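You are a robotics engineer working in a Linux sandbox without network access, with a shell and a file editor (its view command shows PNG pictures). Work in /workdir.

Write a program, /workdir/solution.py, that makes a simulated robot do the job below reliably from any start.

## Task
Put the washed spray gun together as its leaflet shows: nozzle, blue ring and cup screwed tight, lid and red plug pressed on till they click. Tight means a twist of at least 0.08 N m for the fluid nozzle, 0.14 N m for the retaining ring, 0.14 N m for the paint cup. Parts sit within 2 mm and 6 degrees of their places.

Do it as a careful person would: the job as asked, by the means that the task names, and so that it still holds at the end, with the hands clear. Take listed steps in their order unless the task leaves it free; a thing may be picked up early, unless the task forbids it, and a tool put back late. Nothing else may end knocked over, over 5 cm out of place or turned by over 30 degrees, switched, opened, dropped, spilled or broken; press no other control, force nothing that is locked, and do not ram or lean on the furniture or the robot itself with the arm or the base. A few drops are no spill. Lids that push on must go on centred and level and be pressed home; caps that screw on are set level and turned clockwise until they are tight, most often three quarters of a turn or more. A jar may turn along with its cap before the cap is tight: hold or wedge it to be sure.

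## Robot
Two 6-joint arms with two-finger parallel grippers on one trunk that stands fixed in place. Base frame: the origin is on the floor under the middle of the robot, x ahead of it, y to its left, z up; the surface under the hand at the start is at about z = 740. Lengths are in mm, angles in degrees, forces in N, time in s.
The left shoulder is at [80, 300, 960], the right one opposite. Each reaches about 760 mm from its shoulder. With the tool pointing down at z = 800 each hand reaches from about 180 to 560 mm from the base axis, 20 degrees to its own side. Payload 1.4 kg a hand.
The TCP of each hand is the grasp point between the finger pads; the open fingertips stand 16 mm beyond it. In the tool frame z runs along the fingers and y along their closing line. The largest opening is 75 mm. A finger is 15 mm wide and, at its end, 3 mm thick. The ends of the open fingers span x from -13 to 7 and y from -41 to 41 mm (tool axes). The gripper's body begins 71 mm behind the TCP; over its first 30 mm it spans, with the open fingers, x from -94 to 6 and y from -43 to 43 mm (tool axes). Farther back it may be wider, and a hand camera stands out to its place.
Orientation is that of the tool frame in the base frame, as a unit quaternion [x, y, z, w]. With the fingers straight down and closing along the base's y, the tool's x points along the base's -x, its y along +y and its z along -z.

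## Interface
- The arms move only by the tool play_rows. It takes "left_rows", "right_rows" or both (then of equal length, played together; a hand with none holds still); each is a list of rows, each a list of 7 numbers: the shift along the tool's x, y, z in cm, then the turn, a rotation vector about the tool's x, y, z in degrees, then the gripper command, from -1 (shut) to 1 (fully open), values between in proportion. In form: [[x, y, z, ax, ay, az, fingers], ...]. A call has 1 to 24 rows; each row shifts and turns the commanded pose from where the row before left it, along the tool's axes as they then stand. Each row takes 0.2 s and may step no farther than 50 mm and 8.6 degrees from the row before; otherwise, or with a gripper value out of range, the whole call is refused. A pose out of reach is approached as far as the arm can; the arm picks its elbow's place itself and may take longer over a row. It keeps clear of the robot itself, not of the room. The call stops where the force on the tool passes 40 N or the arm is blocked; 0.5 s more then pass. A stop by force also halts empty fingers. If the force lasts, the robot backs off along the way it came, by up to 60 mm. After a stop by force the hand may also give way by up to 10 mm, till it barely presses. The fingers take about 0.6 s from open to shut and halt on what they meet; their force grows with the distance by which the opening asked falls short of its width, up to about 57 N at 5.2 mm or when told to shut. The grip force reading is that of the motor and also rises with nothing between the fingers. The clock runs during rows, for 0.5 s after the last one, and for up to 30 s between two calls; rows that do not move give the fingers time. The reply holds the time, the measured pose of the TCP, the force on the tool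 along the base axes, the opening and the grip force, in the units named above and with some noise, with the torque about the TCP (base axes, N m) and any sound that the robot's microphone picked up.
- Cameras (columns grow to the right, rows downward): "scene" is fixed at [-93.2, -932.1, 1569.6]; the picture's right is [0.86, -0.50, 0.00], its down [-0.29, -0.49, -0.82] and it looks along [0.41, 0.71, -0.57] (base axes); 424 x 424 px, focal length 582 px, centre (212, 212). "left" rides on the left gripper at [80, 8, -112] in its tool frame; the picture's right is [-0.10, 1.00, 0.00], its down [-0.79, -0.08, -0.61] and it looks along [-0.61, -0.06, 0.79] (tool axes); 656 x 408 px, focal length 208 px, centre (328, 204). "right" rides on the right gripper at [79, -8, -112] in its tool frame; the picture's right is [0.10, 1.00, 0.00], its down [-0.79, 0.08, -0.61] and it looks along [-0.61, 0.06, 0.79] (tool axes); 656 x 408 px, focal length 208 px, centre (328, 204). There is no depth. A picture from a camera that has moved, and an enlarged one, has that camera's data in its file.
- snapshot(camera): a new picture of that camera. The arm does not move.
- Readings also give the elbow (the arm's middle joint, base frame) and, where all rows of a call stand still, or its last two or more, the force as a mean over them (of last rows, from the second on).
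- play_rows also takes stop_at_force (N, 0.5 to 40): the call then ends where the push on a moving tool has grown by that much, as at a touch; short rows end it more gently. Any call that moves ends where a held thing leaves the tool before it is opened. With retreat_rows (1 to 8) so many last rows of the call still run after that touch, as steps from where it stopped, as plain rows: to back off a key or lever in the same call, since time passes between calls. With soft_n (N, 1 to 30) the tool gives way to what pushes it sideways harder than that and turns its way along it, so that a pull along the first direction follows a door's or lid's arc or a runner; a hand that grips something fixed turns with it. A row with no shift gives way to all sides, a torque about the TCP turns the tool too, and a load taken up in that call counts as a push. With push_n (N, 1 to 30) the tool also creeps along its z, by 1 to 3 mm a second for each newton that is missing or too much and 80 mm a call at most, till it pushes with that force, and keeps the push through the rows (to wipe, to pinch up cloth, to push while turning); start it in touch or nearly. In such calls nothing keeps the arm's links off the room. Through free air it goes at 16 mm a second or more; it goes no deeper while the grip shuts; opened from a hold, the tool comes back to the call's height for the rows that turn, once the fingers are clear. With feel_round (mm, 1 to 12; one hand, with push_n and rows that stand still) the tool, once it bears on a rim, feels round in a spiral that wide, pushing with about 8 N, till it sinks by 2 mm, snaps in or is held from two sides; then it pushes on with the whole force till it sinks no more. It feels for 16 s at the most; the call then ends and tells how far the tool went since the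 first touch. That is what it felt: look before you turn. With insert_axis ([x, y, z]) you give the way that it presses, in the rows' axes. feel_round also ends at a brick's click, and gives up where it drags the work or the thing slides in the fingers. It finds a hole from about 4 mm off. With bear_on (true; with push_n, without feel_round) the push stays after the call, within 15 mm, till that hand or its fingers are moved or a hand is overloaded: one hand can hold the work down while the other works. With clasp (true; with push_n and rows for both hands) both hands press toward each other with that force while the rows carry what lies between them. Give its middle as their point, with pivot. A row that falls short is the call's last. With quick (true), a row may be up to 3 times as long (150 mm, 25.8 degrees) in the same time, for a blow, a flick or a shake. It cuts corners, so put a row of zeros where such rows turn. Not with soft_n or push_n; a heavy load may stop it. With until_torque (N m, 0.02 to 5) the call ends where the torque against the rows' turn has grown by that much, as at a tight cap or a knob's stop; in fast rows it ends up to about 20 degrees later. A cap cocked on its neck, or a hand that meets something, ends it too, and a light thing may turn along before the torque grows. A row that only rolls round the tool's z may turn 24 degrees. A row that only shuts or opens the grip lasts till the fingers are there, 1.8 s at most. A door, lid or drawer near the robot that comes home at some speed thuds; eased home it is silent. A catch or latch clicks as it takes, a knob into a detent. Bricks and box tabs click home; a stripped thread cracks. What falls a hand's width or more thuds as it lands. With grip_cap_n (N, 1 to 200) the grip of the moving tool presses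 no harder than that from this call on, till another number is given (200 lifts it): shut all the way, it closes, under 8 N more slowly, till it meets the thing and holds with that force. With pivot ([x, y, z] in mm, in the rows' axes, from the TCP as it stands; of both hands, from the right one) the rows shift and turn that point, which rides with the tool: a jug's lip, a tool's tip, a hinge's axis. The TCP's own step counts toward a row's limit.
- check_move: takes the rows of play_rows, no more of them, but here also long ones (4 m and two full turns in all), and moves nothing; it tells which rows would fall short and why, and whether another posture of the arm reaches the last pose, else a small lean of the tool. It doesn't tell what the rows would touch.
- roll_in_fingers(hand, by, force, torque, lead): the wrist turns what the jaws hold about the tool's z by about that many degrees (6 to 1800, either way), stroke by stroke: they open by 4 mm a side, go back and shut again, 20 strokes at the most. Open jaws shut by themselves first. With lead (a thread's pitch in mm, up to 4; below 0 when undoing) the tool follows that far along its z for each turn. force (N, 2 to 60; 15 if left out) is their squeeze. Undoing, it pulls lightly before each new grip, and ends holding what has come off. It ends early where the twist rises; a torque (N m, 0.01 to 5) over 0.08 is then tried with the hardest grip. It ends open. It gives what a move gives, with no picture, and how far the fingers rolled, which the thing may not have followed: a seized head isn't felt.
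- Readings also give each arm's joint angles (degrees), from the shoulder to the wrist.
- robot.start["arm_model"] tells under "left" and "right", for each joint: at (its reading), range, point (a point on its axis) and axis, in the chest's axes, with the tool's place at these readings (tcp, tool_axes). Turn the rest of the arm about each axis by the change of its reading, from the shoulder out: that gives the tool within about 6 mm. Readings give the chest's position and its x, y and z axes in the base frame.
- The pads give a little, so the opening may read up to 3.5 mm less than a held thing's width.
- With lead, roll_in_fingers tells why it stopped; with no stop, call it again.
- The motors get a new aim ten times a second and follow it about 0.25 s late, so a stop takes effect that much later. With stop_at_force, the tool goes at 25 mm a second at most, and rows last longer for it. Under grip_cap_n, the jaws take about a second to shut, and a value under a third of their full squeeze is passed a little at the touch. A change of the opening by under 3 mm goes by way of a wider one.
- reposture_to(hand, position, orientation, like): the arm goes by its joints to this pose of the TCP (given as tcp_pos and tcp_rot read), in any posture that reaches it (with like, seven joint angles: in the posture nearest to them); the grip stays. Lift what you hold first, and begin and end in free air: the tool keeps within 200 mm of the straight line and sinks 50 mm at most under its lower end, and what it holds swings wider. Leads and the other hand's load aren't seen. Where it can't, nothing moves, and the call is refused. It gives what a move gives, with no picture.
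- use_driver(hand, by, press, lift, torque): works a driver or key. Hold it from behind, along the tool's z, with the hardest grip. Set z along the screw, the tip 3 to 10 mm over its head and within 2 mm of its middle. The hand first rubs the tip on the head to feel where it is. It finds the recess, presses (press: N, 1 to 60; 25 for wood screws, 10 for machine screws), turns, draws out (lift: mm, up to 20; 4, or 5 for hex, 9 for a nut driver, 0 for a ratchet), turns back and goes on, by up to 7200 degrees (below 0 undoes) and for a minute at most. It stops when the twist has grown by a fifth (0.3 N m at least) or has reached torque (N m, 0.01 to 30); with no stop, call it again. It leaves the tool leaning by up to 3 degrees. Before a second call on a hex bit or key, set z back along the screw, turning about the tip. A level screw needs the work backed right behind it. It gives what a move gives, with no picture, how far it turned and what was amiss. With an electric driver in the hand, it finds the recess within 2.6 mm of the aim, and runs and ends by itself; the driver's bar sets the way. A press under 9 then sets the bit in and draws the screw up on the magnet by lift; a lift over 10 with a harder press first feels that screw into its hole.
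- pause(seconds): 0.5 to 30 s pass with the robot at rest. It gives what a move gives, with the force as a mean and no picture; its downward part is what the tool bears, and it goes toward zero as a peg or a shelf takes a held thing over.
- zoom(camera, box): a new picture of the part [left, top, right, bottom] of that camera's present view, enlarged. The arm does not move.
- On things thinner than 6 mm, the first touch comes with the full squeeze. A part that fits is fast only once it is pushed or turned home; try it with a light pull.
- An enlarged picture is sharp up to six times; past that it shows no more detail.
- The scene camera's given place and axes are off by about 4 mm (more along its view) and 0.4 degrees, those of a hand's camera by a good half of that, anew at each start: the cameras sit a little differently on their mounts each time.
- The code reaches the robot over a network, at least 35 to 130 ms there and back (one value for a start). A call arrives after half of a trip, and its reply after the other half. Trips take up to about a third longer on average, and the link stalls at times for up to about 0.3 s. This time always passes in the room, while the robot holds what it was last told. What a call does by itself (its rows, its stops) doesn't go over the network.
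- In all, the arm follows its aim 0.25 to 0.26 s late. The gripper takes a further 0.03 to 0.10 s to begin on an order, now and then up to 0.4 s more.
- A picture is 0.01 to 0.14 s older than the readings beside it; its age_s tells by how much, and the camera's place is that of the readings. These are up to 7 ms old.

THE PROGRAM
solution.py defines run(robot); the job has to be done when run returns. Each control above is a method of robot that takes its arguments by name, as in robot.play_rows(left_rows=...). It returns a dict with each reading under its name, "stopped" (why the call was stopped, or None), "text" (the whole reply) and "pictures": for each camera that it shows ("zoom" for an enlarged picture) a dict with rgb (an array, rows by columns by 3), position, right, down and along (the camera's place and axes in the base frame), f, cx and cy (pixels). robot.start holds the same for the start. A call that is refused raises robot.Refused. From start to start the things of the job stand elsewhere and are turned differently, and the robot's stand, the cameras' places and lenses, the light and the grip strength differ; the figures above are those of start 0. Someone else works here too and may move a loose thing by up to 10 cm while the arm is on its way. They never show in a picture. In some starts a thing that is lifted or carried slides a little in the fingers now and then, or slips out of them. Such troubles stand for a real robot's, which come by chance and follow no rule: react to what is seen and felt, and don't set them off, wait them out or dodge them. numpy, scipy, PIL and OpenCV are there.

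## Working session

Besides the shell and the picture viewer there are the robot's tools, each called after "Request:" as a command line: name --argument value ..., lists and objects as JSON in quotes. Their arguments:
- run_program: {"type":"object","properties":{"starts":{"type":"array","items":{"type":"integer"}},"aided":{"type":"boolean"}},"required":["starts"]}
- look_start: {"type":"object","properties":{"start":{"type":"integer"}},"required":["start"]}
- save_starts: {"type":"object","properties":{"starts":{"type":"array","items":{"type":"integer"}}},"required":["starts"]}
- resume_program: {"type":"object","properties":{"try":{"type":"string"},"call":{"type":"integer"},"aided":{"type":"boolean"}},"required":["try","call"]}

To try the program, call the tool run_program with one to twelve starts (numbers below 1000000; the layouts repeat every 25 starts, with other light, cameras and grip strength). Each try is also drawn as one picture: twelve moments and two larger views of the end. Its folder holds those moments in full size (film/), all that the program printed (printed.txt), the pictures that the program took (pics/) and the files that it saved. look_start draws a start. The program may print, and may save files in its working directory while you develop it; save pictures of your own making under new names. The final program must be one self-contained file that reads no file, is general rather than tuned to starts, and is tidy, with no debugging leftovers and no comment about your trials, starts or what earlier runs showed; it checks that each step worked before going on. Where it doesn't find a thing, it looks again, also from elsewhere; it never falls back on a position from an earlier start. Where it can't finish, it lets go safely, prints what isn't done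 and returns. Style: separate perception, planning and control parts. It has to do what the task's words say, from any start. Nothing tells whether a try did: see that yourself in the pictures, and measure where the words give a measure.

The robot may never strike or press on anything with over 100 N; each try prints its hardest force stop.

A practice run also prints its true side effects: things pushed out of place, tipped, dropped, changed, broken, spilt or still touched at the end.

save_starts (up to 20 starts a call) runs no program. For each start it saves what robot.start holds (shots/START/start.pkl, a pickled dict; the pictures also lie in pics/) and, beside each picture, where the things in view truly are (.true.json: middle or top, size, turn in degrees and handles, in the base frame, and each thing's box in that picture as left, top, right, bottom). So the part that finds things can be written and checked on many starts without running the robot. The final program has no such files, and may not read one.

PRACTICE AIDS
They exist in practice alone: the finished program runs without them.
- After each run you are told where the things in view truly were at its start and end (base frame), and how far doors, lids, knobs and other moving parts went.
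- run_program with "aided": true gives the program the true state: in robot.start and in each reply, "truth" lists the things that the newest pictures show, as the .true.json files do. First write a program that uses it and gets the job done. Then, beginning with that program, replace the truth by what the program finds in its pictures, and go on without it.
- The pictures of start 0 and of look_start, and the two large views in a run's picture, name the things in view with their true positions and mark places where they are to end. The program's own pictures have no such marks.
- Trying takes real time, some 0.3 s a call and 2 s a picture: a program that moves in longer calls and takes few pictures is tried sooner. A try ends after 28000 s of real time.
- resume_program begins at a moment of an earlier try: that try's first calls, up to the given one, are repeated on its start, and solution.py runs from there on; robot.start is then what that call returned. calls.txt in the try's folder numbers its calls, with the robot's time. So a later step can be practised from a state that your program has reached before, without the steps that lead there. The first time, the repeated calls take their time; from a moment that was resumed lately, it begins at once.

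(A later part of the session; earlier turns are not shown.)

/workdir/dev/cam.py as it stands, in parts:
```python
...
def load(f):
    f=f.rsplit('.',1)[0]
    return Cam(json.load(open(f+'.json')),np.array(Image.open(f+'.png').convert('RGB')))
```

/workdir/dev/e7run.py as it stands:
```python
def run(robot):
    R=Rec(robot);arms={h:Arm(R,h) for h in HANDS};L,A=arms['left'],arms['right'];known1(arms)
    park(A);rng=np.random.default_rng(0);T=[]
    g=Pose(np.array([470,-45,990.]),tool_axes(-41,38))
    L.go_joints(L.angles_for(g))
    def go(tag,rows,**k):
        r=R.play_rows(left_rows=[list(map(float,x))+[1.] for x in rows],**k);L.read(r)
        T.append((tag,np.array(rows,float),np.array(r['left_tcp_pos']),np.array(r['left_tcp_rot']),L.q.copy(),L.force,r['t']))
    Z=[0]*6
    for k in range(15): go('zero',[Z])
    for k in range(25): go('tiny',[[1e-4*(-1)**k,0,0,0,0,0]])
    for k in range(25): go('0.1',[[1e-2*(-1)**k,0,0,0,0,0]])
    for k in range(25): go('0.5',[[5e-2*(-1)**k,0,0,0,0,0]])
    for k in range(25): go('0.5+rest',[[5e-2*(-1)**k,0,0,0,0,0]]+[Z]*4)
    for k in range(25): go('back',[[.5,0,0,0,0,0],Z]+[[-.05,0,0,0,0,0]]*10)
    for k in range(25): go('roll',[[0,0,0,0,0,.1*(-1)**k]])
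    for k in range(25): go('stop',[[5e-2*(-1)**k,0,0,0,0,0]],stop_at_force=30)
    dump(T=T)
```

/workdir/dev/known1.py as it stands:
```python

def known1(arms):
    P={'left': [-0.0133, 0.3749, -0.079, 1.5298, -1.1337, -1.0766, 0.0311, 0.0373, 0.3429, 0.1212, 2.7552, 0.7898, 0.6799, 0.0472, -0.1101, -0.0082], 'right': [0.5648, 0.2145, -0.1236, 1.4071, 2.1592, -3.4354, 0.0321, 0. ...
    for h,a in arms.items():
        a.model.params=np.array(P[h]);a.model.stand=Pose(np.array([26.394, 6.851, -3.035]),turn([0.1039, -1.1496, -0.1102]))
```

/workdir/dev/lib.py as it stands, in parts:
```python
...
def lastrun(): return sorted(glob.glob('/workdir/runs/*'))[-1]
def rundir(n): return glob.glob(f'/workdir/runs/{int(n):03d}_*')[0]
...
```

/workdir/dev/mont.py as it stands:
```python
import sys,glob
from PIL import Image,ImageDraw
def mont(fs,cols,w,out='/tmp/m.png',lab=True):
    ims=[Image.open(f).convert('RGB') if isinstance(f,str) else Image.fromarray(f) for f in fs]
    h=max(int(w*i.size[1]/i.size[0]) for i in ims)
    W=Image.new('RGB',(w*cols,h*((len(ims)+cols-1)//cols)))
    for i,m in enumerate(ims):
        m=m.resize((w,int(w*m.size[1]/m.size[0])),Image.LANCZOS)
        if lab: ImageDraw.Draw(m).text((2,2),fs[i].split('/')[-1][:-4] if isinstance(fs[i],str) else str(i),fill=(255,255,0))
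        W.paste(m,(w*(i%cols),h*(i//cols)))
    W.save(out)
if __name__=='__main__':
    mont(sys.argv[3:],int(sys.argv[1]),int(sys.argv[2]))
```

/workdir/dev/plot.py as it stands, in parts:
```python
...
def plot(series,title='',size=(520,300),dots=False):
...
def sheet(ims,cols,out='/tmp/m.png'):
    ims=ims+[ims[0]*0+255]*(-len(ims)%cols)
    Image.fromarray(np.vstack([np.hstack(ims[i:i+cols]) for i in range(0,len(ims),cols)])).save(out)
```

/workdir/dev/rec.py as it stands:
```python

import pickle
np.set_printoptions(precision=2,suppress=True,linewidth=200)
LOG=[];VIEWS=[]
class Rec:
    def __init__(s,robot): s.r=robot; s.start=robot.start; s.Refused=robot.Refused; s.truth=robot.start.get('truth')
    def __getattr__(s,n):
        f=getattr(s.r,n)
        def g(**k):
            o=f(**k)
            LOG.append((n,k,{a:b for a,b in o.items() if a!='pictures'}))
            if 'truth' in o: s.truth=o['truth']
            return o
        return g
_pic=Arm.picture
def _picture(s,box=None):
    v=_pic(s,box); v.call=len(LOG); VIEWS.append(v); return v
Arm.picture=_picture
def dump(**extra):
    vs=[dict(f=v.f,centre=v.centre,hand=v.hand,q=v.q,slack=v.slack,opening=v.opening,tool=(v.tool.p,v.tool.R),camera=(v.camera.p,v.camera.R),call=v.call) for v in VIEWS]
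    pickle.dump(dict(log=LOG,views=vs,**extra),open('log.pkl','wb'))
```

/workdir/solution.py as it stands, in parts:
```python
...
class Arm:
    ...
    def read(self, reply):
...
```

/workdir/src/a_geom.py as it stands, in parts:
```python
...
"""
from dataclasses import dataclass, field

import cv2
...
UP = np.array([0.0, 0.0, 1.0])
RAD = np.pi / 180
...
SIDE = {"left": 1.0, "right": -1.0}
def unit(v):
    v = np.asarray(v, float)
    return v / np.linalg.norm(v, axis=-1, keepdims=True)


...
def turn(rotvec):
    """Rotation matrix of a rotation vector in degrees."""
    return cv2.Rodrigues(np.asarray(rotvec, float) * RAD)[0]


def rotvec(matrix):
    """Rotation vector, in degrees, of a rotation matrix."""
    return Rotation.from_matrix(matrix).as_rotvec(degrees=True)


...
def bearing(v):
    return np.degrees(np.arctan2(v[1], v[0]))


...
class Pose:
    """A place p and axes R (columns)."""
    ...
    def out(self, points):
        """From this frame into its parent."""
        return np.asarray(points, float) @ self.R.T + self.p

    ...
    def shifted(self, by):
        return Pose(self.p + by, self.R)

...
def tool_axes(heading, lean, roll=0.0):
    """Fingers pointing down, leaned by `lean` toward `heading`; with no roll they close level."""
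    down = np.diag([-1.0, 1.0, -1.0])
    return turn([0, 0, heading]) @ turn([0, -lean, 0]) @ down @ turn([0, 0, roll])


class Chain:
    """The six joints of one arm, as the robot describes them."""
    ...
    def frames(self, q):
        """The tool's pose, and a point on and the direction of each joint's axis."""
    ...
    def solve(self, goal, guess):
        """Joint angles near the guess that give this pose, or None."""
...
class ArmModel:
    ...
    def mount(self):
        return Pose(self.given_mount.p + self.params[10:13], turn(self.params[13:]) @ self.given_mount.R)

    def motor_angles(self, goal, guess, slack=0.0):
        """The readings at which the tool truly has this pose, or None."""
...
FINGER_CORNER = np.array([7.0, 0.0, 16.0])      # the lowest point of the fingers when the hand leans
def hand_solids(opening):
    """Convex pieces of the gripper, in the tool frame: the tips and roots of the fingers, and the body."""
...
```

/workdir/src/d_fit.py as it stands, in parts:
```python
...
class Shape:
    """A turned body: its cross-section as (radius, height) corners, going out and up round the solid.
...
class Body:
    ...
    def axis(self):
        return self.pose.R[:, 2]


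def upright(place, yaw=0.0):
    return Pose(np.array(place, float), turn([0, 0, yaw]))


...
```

View /tmp/m.png

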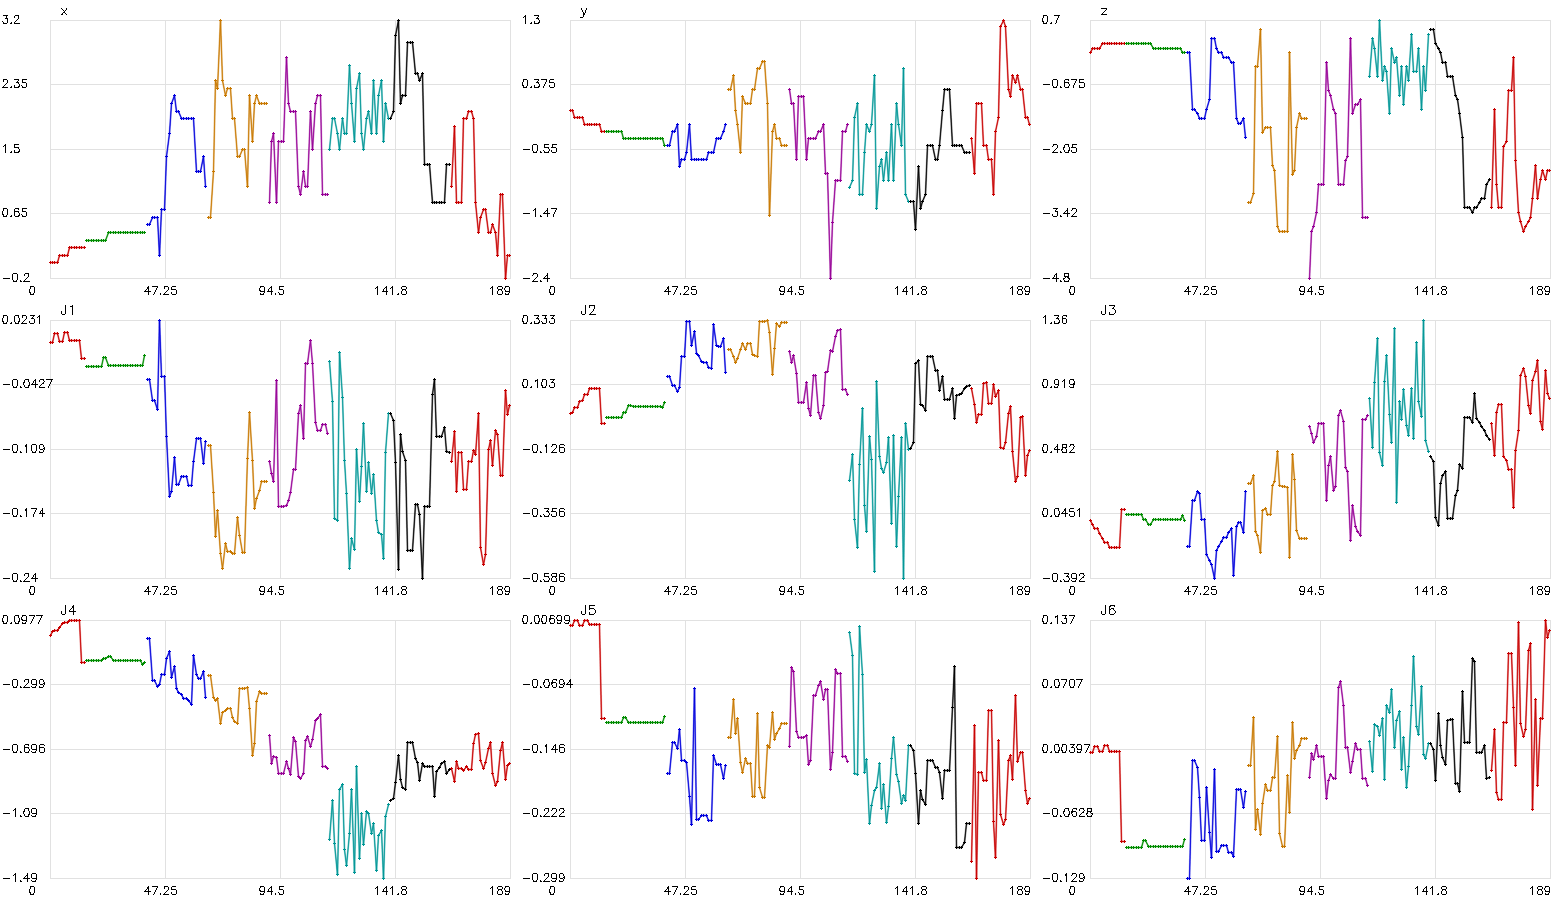

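```bash
cd /workdir; python3 - <<'E'
s=open('dev/e7run.py').read()
i=s.index("    for k in range(15): go('zero'")
s=s[:i]+'''    for d in (.004,.009,.02,.045,.09,.2):
        n=24 if d<.05 else (12 if d<.1 else 5)
        for sg in (1,-1):
            for k in range(10): go(d,[[0,sg*d/10,0,0,0,0]]*n)
    dump(T=T)
'''
open('dev/e7run.py','w').write(s)
E
cat src/*.py dev/rec.py dev/e3.py dev/known1.py dev/e7run.py > solution.py
```

```text
(no output)
```

Request:
run_program --starts '[1]'

```text
start 1: the program ran to its end; ended at 534 s after 122 calls; force stops 0; side effects: none; picture: runs/013_start1/film.png
truly, at the start (base frame, mm): head gasket middle [455.0, 142.0, 758.0], turned -90.0 degrees; air baffle middle [381.0, 163.0, 744.0], turned -104.0 degrees; air cap middle [569.0, 129.0, 757.0], turned -80.0 degrees; stick filter middle [535.0, -235.0, 765.0], turned -90.0 degrees; paint strainer middle [331.0, -219.0, 750.0], turned -86.0 degrees; fluid nozzle middle [511.0, 225.0, 751.0], turned -83.0 degrees; retaining ring middle [605.0, 232.0, 752.0], turned -81.0 degrees; paint cup middle [535.0, -290.0, 790.0], turned -90.0 degrees; cup lid middle [360.0, -335.0, 751.0], turned -95.0 degrees; vent plug middle [620.0, -225.0, 755.0], turned -90.0 degrees; holly diamond middle [500.0, 300.0, 746.0], turned -7.0 degrees; walnut diamond middle [495.0, 370.0, 746.0], turned 5.0 degrees; walnut diamond middle [610.0, 300.0, 746.0], turned 3.0 degrees; holly diamond middle [605.0, 370.0, 746.0], turned -4.0 degrees; padauk square middle [705.0, 295.0, 746.0], turned -95.0 degrees; candle stand top middle [590.0, 545.0, 753.0], turned -90.0 degrees
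truly, at the end (base frame, mm): head gasket middle [455.0, 142.0, 758.0], turned -90.0 degrees; air baffle middle [381.0, 163.0, 744.0], turned -104.0 degrees; air cap middle [569.0, 129.0, 757.0], turned -80.0 degrees; stick filter middle [535.0, -235.0, 765.0], turned -90.0 degrees; paint strainer middle [331.0, -219.0, 750.0], turned -86.0 degrees; fluid nozzle middle [511.0, 225.0, 751.0], turned -83.0 degrees; retaining ring middle [605.0, 232.0, 752.0], turned -81.0 degrees; paint cup middle [535.0, -290.0, 790.0], turned -90.0 degrees; cup lid middle [360.0, -335.0, 751.0], turned -95.0 degrees; vent plug middle [620.0, -225.0, 755.0], turned -90.0 degrees; spray gun leaflet middle [785.0, -71.0, 873.0], turned -96.0 degrees; holly diamond middle [500.0, 300.0, 746.0], turned -7.0 degrees; walnut diamond middle [610.0, 300.0, 746.0], turned 3.0 degrees
```

```bash
cd /workdir; cat > /tmp/a.py <<'E'
import sys;sys.path.insert(0,'/workdir/dev')
from lib import *
from plot import *
D=pickle.load(open(lastrun()+'/log.pkl','rb'));T=D['T']
R0=Rotation.from_quat(T[0][3]).as_matrix()
P=np.array([t[2] for t in T])@R0;Q=np.array([t[4] for t in T]);n=np.arange(len(P));tags=[t[0] for t in T]
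C=np.cumsum([t[1][:,:3].sum(0)*10 for t in T],0)
def ser(Y): return [(n[[x==g for x in tags]],Y[[x==g for x in tags]]) for g in dict.fromkeys(tags)]
sheet([plot(ser(P[:,j]-P[0,j])+[(n,C[:,j])],'tool '+'xyz'[j]) for j in range(3)]+[plot(ser(Q[:,j]-Q[0,j]),f'J{j+1}') for j in range(6)],3)
E
python3 /tmp/a.py
```

```text
(no output)
```

View /tmp/m.png

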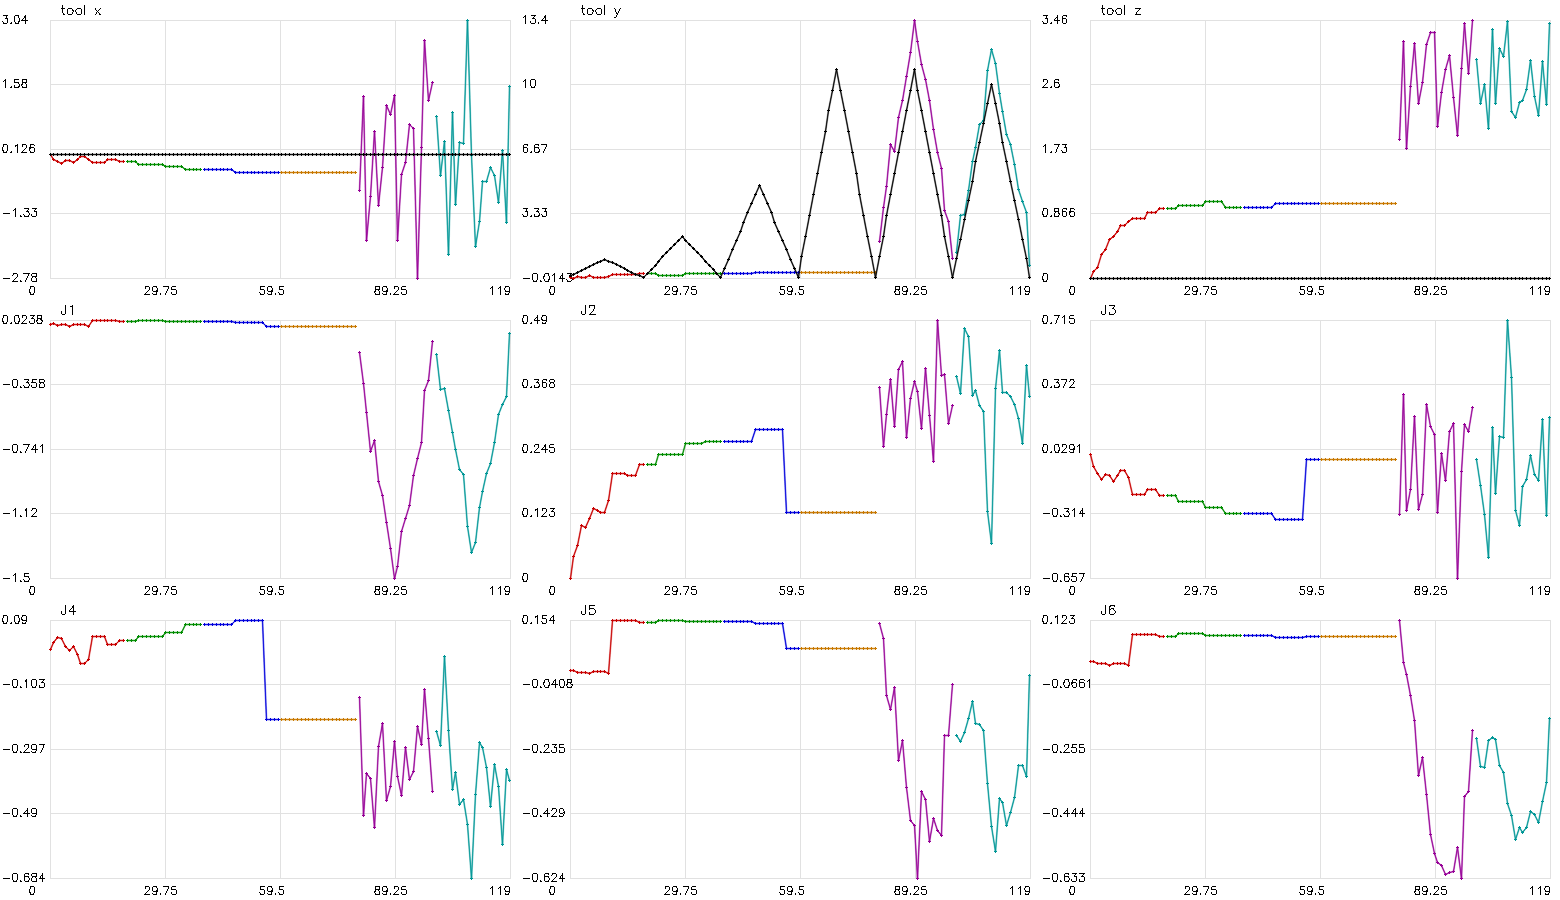

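```bash
cd /workdir; cat > /tmp/a.py <<'E'
import sys;sys.path.insert(0,'/workdir/dev')
from lib import *
from plot import *
st=pickle.load(open('shots/1/start.pkl','rb'));c=Chain(st,'left')
D=pickle.load(open(rundir(11)+'/log.pkl','rb'))
def rp(r): return Pose(np.array(r['left_tcp_pos']),Rotation.from_quat(r['left_tcp_rot']).as_matrix())
for dp,dr in ((9,9),(2,9),(2,2),(2,1)):
    P=rp(st);E=[];A=[];Q=[];q=c.at
    for n,k,r in D['log']:
        if 'left_rows' not in k: continue
        for row in k['left_rows']: P=P@Pose(np.round(row[:3],dp)*10,turn(np.round(row[3:6],dr)))
        m=rp(r);E.append(np.r_[m.p-P.p,rotvec(m.R@P.R.T)]);q=c.solve(m,np.array(r['left_joint angles'])[Chain.USED]);Q.append(q);A.append(c.solve(P,q))
    E,A,Q=map(np.array,(E,A,Q));print(dp,dr,E.std(0),E[-100:].mean(0),E[-100:].std(0))
    if (dp,dr)==(2,2): keep=E,A,Q
E,A,Q=keep;n=np.arange(len(E))
ims=[plot([(n,E[:,j])],'xyzabc'[j]) for j in range(6)]
ims+=[plot([(A[142:,j]-Q[141:-1,j],Q[142:,j]-A[142:,j])],f'J{j+1} q-aim vs aim-qbefore',dots=True) for j in range(6)]
sheet(ims,3)
print((Q-A)[8:40].mean(0),(Q-A)[50:120].mean(0),(Q-A)[50:120].std(0),np.corrcoef((Q-A)[50:120].T),sep='\n')
E
python3 /tmp/a.py
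```

```text
9 9 [1.3  1.66 1.53 0.21 0.22 0.22] [-0.94  3.25 -0.78  0.13 -0.04  0.06] [1.06 1.05 1.56 0.23 0.23 0.23]
2 9 [0.94 0.92 1.53 0.21 0.22 0.22] [-0.31 -0.01 -0.6   0.13 -0.04  0.06] [1.04 1.06 1.55 0.23 0.23 0.23]
2 2 [0.94 0.92 1.53 0.21 0.22 0.22] [-0.38 -0.03 -0.6   0.13 -0.03  0.02] [1.04 1.06 1.55 0.23 0.23 0.23]
2 1 [0.96 0.92 1.54 0.52 0.42 0.42] [-0.62  0.42  0.1   0.09 -0.31  0.06] [1.04 1.06 1.55 0.25 0.23 0.24]
[-0.05 -0.09  0.26 -0.27 -0.04 -0.21]
[ 0.1   0.21 -0.06  0.1   0.27  0.2 ]
[0.08 0.14 0.41 0.24 0.18 0.12]
[[ 1.   -0.06  0.05 -0.16  0.73  0.3 ]
 [-0.06  1.   -0.88  0.82  0.01  0.19]
 [ 0.05 -0.88  1.   -0.84  0.05 -0.21]
 [-0.16  0.82 -0.84  1.   -0.07  0.2 ]
 [ 0.73  0.01  0.05 -0.07  1.   -0.06]
 [ 0.3   0.19 -0.21  0.2  -0.06  1.  ]]
```

View /tmp/m.png

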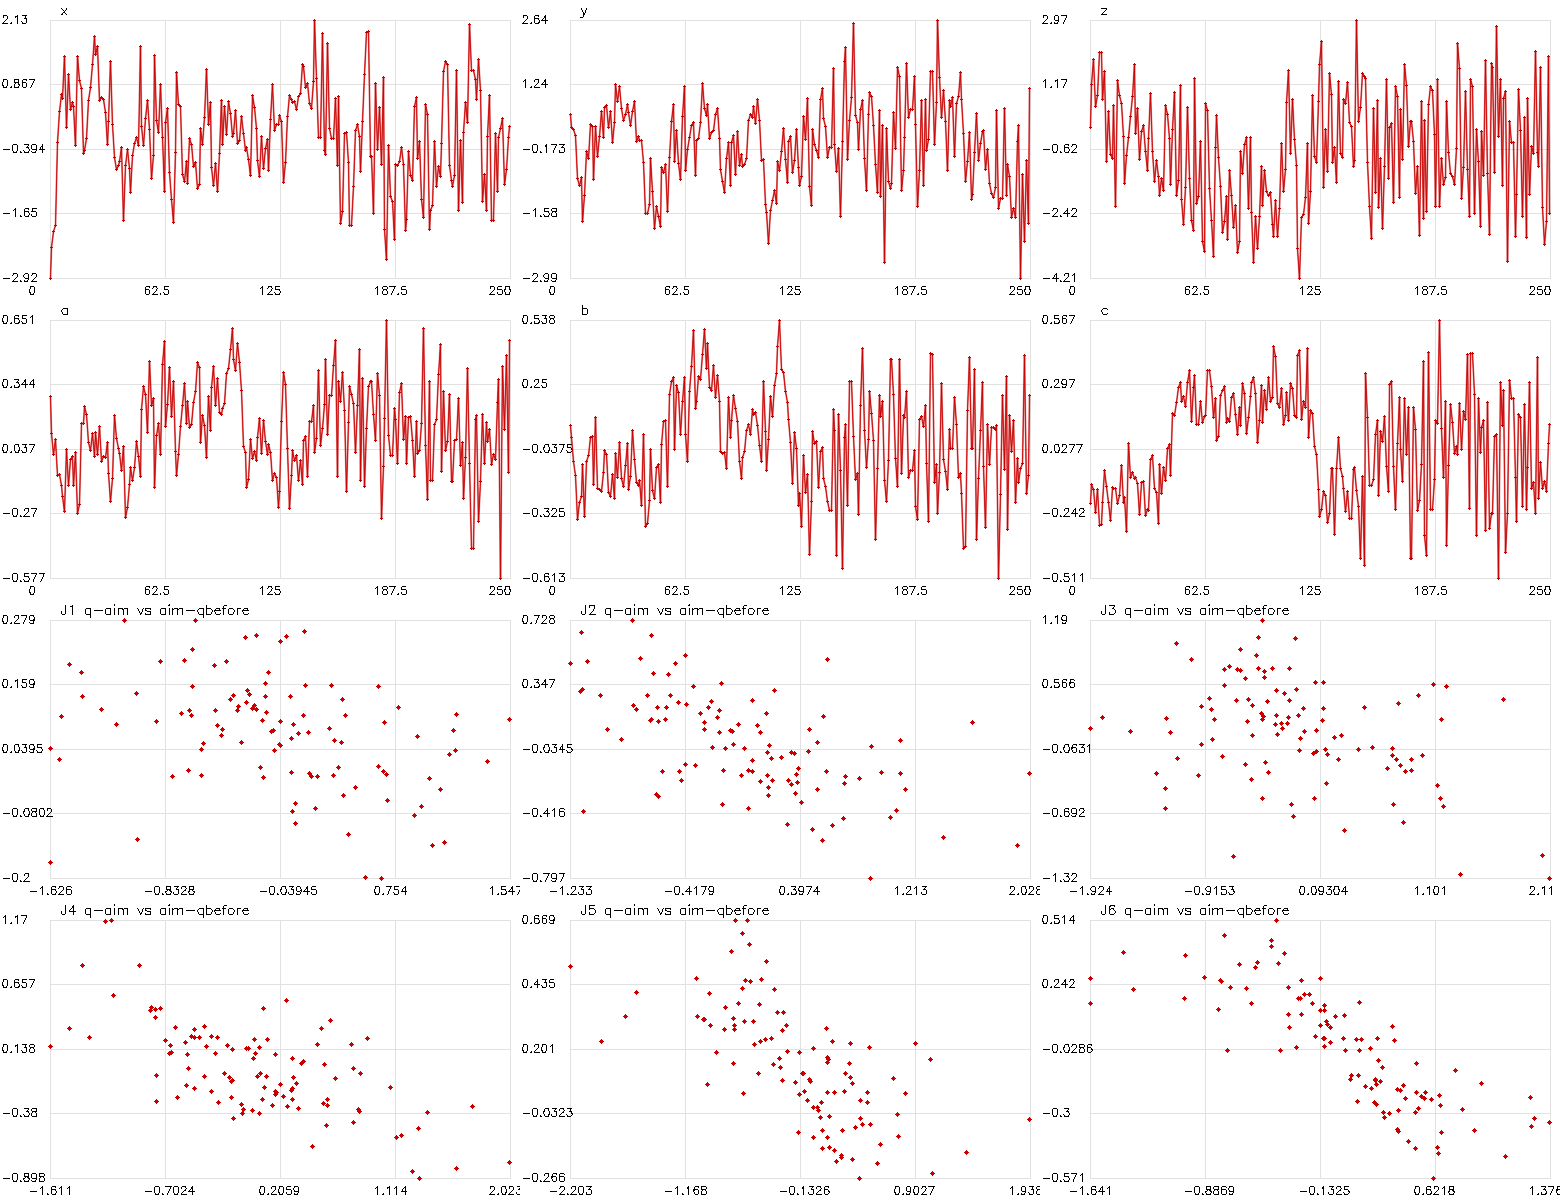

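```bash
cd /workdir; cat > src/e_parts.py <<'E'


# =====================================================================================
# The spray gun and its parts
# =====================================================================================

def hexagon_edges(across_flats, height):
    """Edges of a hexagonal prism with two of its corners on the x axis."""
    angles = np.radians(np.arange(0, 420, 60))
    corners = np.c_[np.cos(angles), np.sin(angles)] * across_flats / np.sqrt(3)
    level = [[[*corners[i], z], [*corners[i + 1], z]] for i in range(6) for z in (0, height)]
    return np.array(level + [[[*corner, 0], [*corner, height]] for corner in corners[:6]])


def horn_edges(foot, top, half_width, low, high):
    """Edges of two horns on the x axis; foot and top are their spans along it."""
    edges = []
    for s in (1, -1):
        for y in (half_width, -half_width):
            edges += [[(s * a, y, low), (s * b, y, high)] for a, b in zip(foot, top)]
            edges.append([(s * x, y, high) for x in top])
        edges += [[(s * x, half_width, high), (s * x, -half_width, high)] for x in top]
    return np.array(edges, float)


# The two places on the gun that take parts; heights count from their tops.
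HEAD = Shape([(0, -35), (18, -35), (18, -22.5), (16.8, -20.7), (7, -20.7), (7, -9.5), (5.8, -8.1), (3.7, -8.1), (3.7, -2), (3, 0), (0, 0)],
             rims=(3, 4, 6, 9), plain=(1, 7))
INLET = Shape([(0, -30), (10.5, -30), (10.5, -12.2), (6.7, -12.2), (6.7, -2), (6.2, 0), (5.1, 0), (4.6, -0.5), (4.6, -14), (0, -14)],
              rims=(2, 5, 6), plain=(3,))
INLET_FROM_HEAD = (85.0, -52.5)     # how far aside and how much higher


@dataclass(eq=False)
class Part:
    """A loose part; heights count from its lowest point, or for seat and entry from the top of its place."""
    name: str
    shape: Shape
    hand: str
    place: str
    width: float        # where the fingers take it
    pinch: float        # the height of the fingers' lowest corner on it
    squeeze: float
    entry: float        # where it first meets what it goes on or into
    seat: float         # where it ends
    fit: str = "set"    # set, screw or press
    torque: float = 0.0


PARTS = {part.name: part for part in (
    Part("gasket", Shape([(7.3, 0), (16.5, 0), (16.5, 3.6), (16.1, 4), (8.1, 4), (7.3, 3.2)], rims=(1, 3, 4)),
         "left", "head", width=33, pinch=-2.5, squeeze=8, entry=-8, seat=-20.7),
    Part("baffle", Shape([(7.5, 0), (16.5, 0), (16.5, 8.2), (16.1, 8.6), (8, 8.6), (7.5, 8.1)], rims=(1, 3, 4)),
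         "left", "head", width=33, pinch=1.8, squeeze=10, entry=-8, seat=-16.7),
    Part("nozzle", Shape([(0, 0), (9.4, 0), (9.4, 10), (8.5, 10), (8.5, 12), (1.25, 19.6), (1.25, 22.4), (0, 22.4)],
                         rims=(3, 6), lines=hexagon_edges(19, 10), period=60, plain=(1,)),
         "left", "head", width=19, pinch=2.5, squeeze=20, entry=0, seat=-8.1, fit="screw", torque=0.08),
    Part("air cap", Shape([(2.1, 0), (16.5, 0), (16.5, 3), (14.3, 3), (14.3, 21), (12, 25), (2.1, 25)], rims=(1, 2, 3, 5, 6),
                          lines=horn_edges((7.3, 13.4), (10.9, 13.2), 3.4, 25, 35.2), period=180,
                          blocks=(((8.3, -3.4, 25), (13.2, 3.4, 35.2)), ((-13.2, -3.4, 25), (-8.3, 3.4, 35.2)))),
         "left", "head", width=28.6, pinch=6, squeeze=12, entry=4, seat=-8.1),
    Part("ring", Shape([(18.5, 0), (21.1, 0), (22, 0.9), (22, 18.1), (19.35, 24), (14.8, 24), (14.8, 21), (18.5, 21)], rims=(2, 4, 5)),
         "left", "head", width=44, pinch=4, squeeze=20, entry=-4, seat=-26, fit="screw", torque=0.14),
    Part("filter", Shape([(0, 10.7), (6, 10.7), (6, 26), (4.5, 28), (0, 28)], rims=(1, 3)),
         "right", "inlet", width=12, pinch=14, squeeze=8, entry=0, seat=-10.7),
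    Part("cup", Shape([(9, 0), (11, 0), (11, 14), (25, 32), (25, 85), (23.7, 85), (23.7, 32), (9, 14)], rims=(3, 4, 5)),
         "right", "inlet", width=50, pinch=45, squeeze=20, entry=0, seat=-12.2, fit="screw", torque=0.14),
    Part("strainer", Shape([(0, 0), (20, 0), (21.5, 2), (21.5, 12), (25, 12), (25, 21), (18.9, 21), (18.9, 2), (0, 2)], rims=(2, 4, 5, 6)),
         "right", "inlet", width=50, pinch=13.5, squeeze=10, entry=72.8, seat=60.8),
    Part("lid", Shape([(25.5, 0), (28.5, 0), (28.5, 15.9), (26, 18.5), (7, 18.5), (7, 22), (3.9, 22), (3, 21), (3, 14), (25.5, 14)],
                      rims=(1, 2, 3, 4, 5, 6)),
         "right", "inlet", width=57, pinch=3, squeeze=20, entry=81.8, seat=67.8, fit="press"),
    Part("plug", Shape([(0, 6), (7, 6), (7, 16.3), (5.5, 18), (0, 18)], rims=(1, 3)),
         "right", "inlet", width=14, pinch=8, squeeze=15, entry=89.8, seat=83.8, fit="press"),
)}
E
cat > src/k_plan.py <<'E'


# =====================================================================================
# Planning: what is in the way
# =====================================================================================

@dataclass
class Obstacle:
    """A box, or with `round` a cylinder about its z, grown by `pad`."""
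    pose: Pose
    half: tuple
    pad: float = 0.0
    round: bool = False


def rod(a, b, radius):
    along = unit(np.subtract(b, a) + 1e-6)
    across = unit(np.cross(along, [0.6, 0.48, 0.64]))
    axes = np.array([across, np.cross(along, across), along]).T
    return Obstacle(Pose(np.add(a, b) / 2, axes), (0, 0, np.linalg.norm(np.subtract(b, a)) / 2), radius)


def drum(frame, radius, low, high):
    return Obstacle(frame @ upright([0, 0, (low + high) / 2]), (radius, radius, (high - low) / 2), round=True)


def block(frame, x, y, z):
    return Obstacle(frame @ upright(np.mean([x, y, z], axis=1)), np.ptp([x, y, z], axis=1) / 2)


class Room:
    """A set of obstacles that tells the distance to the nearest."""

    def __init__(self, obstacles):
        self.places = np.array([o.pose.p for o in obstacles])[:, None]
        self.axes = np.array([o.pose.R for o in obstacles])
        self.halves = np.array([o.half for o in obstacles], float)[:, None]
        self.pads = np.array([o.pad for o in obstacles])[:, None]
        self.round = np.array([o.round for o in obstacles])

    def distance(self, points):
        local = np.abs((points - self.places) @ self.axes)
        local[self.round, :, 0] = np.hypot(local[self.round, :, 0], local[self.round, :, 1])
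        local[self.round, :, 1] = 0
        beyond = local - self.halves
        return (np.linalg.norm(np.maximum(beyond, 0), axis=2) + np.minimum(beyond.max(2), 0) - self.pads).min(0)


def gun_obstacles(gun):
    """gun: the frame at the top of the head, with x toward the handle."""
    aside, height = INLET_FROM_HEAD
    inlet = gun @ upright([-aside, 0, height])
    rods = [((15, 0, -93), (150, 0, -126), 20), ((15, 0, -39), (100, 0, -63), 10), ((-15, 0, -76), (-aside, 0, -76), 11),
            ((0, -32, -98), (0, 32, -98), 10)]
    return ([drum(gun, 7, -21, 0), drum(gun, 18, -145, -20.7), drum(inlet, 7, -13, 0), drum(inlet, 11, -35, -12),
             block(gun, (50, 90), (-28, 28), (-181, -96)), block(gun, (-40, 110), (-45, 45), (-181, -170))]
            + [rod(gun.out(a), gun.out(b), radius) for a, b, radius in rods])


def body_obstacle(body):
    return drum(body.pose, body.shape.radius, body.shape.bottom, body.shape.top)


CAMERA_BALL = (np.array([84.0, 0.0, -118.0]), 25.0)


def arm_obstacles(arm, q):
    """One arm as it stands in the way of the other."""
    tool, joints = arm.model.tool(q, 0.0), arm.model.stand.out(arm.chain.frames(q)[1])
    wide = arm.opening / 2
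    return [rod(joints[1], joints[2], 50), rod(joints[2], joints[3], 45), rod(joints[3], joints[4], 42),
            rod(joints[4], tool.out([-44, 0, -110]), 42), block(tool, (-94, 8), (-wide - 40, wide + 40), (-101, -50)),
            block(tool, (-60, 7), (-wide - 25, wide + 25), (-50, -20)), block(tool, (-25, 7), (-wide - 10, wide + 10), (-20, 16)),
            rod(tool.out([0, 0, -120]), tool.out(CAMERA_BALL[0]), CAMERA_BALL[1])]


def strung(a, b, count):
    return np.linspace(np.array(a, float), np.array(b, float), count)


def finger_points(opening):
    """Points on the edges of the fingers, in the tool frame."""
    edges = [strung(a, b, 5) for solid in hand_solids(opening)[:4] for a, b in zip(solid[:4], solid[4:])]
    return np.vstack(edges)


def bulk_balls(model, q):
    """Balls that cover the arm and the hand, but for the fingers."""
    tool, joints = model.tool(q, 0.0), model.stand.out(model.chain.frames(q)[1])
    plate = [(x, y, -85) for x in (-80, -44, -8) for y in (-31, 0, 31)]
    groups = [(tool.out(plate), 22), (tool.out(strung((10, 0, -120), (60, 0, -120), 3)), 18), (tool.out([CAMERA_BALL[0]]), CAMERA_BALL[1]),
              (strung(tool.out([-44, 0, -120]), joints[4], 3), 40), (strung(joints[4], joints[3], 3), 42), (strung(joints[3], joints[2], 7), 45)]
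    return np.vstack([g for g, _ in groups]), np.concatenate([np.full(len(g), radius) for g, radius in groups])


def load_points(body):
    """Points round a held body, in its pose's parent frame."""
    angles = np.radians(np.arange(0, 360, 30))
    heights = np.linspace(0, body.shape.top, 4)
    return body.pose.out([(body.shape.radius * np.cos(a), body.shape.radius * np.sin(a), z) for a in angles for z in heights])


# =====================================================================================
# Planning: grasps, viewpoints and paths
# =====================================================================================

def level_way(heading):
    return np.array([np.cos(heading * RAD), np.sin(heading * RAD), 0.0])


def grasp_pose(part, foot, heading, lean):
    """The tool's pose that holds the part, whose lowest point is at foot, between the fingertips."""
    axes = tool_axes(heading, lean)
    ahead = np.clip(7 * np.cos(lean * RAD) - 0.15 * lean, 0, 5)
    return Pose(foot + part.pinch * UP - ahead * level_way(heading) - axes @ FINGER_CORNER, axes)


class Planner:
    """Judges the poses of one arm among obstacles."""

    def __init__(self, arm, obstacles):
        self.arm, self.model, self.room = arm, arm.model, Room(obstacles)
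        self.shoulder = arm.chain.points[0]

    def angles(self, pose):
        """Joint angles for a pose, or None."""
        facing = bearing(pose.p - self.shoulder)
        q = self.model.motor_angles(pose, np.array([-facing, 25, 90, 30, 90, 0.0]))
        return q if q is not None and self.arm.chain.margin(q) > 3 and q[2] > 15 else None

    def clearances(self, q, opening, load=None):
        """How far the fingers, with what they hold, and the rest of the arm stay from everything."""
        tool = self.model.tool(q, 0.0)
        tips = finger_points(opening) if load is None else np.vstack([finger_points(opening), load_points(load)])
        centres, radii = bulk_balls(self.model, q)
        gaps = self.room.distance(np.vstack([tool.out(tips), centres]))
        return gaps[:len(tips)].min(), (gaps[len(tips):] - radii).min()

    def cost(self, pose, opening, tip_room=6.0):
        """Low for a pose well within reach and well clear; infinite for one that cannot be had."""
        q = self.angles(pose)
        if q is None:
            return np.inf
        tips, bulk = self.clearances(q, opening)
        if tips < min(tip_room, 2.0) or bulk < 4:
            return np.inf
        tight = [1 - self.arm.chain.margin(q) / 20, 1 - (q[2] - 15) / 35, 1 - tips / tip_room, 1 - bulk / 25]
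        return float((np.maximum(tight, 0) ** 2).sum())

    def headings(self, point, step=10):
        return bearing(point - self.shoulder) + np.arange(-70, 71, step)

    def is_free(self, start, goal, load, margin):
        tools = [self.arm.chain.pose(q) for q in (start, goal)]
        length = np.linalg.norm(tools[1].p - tools[0].p) + 3 * np.abs(goal - start).max()
        return all(min(self.clearances(q, self.arm.opening, load)) >= margin for q in np.linspace(start, goal, int(length / 20) + 3)[1:-1])

    def path(self, goal, load=None):
        """Joint angles to pass on a free way to the goal, ending with it; or None."""
        start = self.arm.q
        margin = min(18.0, *(0.8 * min(self.clearances(q, self.arm.opening, load)) for q in (start, goal)))
        if self.is_free(start, goal, load, margin):
            return [goal]
        exits, entries = ([q] + self.retreats(q) for q in (start, goal))
        exits = [q for q in exits if q is start or self.is_free(start, q, load, margin)]
        entries = [q for q in entries if q is goal or self.is_free(q, goal, load, margin)]
        ways = [[a, b] for a in exits for b in entries]
        ways += [[a, self.rest_angles(), b] for a in exits for b in entries]
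        for way in sorted(ways, key=lambda w: np.abs(np.diff([start, *w, goal], axis=0)).max(1).sum())[:40]:
            if all(self.is_free(a, b, load, margin) for a, b in zip(way, way[1:])):
                return [q for q in way if q is not start and q is not goal] + [goal]
        return None

    def retreats(self, q):
        """Postures above and behind this one."""
        tool = self.model.tool(q, 0.0)
        back = -level_way(bearing(tool.p - self.shoulder))
        shifts = [UP * up + back * far for up, far in ((50, 0), (110, 20), (180, 60), (20, 80), (100, 130), (260, 100))]
        return [q for q in (self.angles(tool.shifted(shift)) for shift in shifts) if q is not None]

    def rest_angles(self):
        side = SIDE[self.arm.hand]
        return self.angles(Pose(np.array([300, side * 340, 1000.0]), tool_axes(side * 5, 30)))

    def viewpoint(self, point, headings, elevations=(20, 30), distances=(210, 250), seen=lambda eye: 0.0):
        """Joint angles from which the camera sees the point below its fingers; `seen` adds a cost for each place of the camera."""
        best, best_cost = None, np.inf
        for heading, elevation, distance, below in itertools.product(headings, elevations, distances, (22, 32, 12)):
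            eye = point - distance * (level_way(heading) * np.cos(elevation * RAD) - UP * np.sin(elevation * RAD))
            cost = seen(eye) + distance / 500 + abs(below - 22) / 100
            if cost < best_cost:
                axes = tool_axes(heading, 52.4 - elevation + below)
                pose = Pose(eye - axes @ self.model.mount().p, axes)
                cost += self.cost(pose, self.arm.opening, tip_room=30) if self.room.distance(pose.p[None])[0] > 20 else np.inf
                if cost < best_cost:
                    best, best_cost = pose, cost
        return None if best is None else self.angles(best)
E
python3 - <<'E'
s=open('/workdir/src/a_geom.py').read()
s=s.replace("from dataclasses import dataclass, field\n","import itertools\nfrom dataclasses import dataclass, field, replace\n")
open('/workdir/src/a_geom.py','w').write(s)
E
```

```text
(no output)
```

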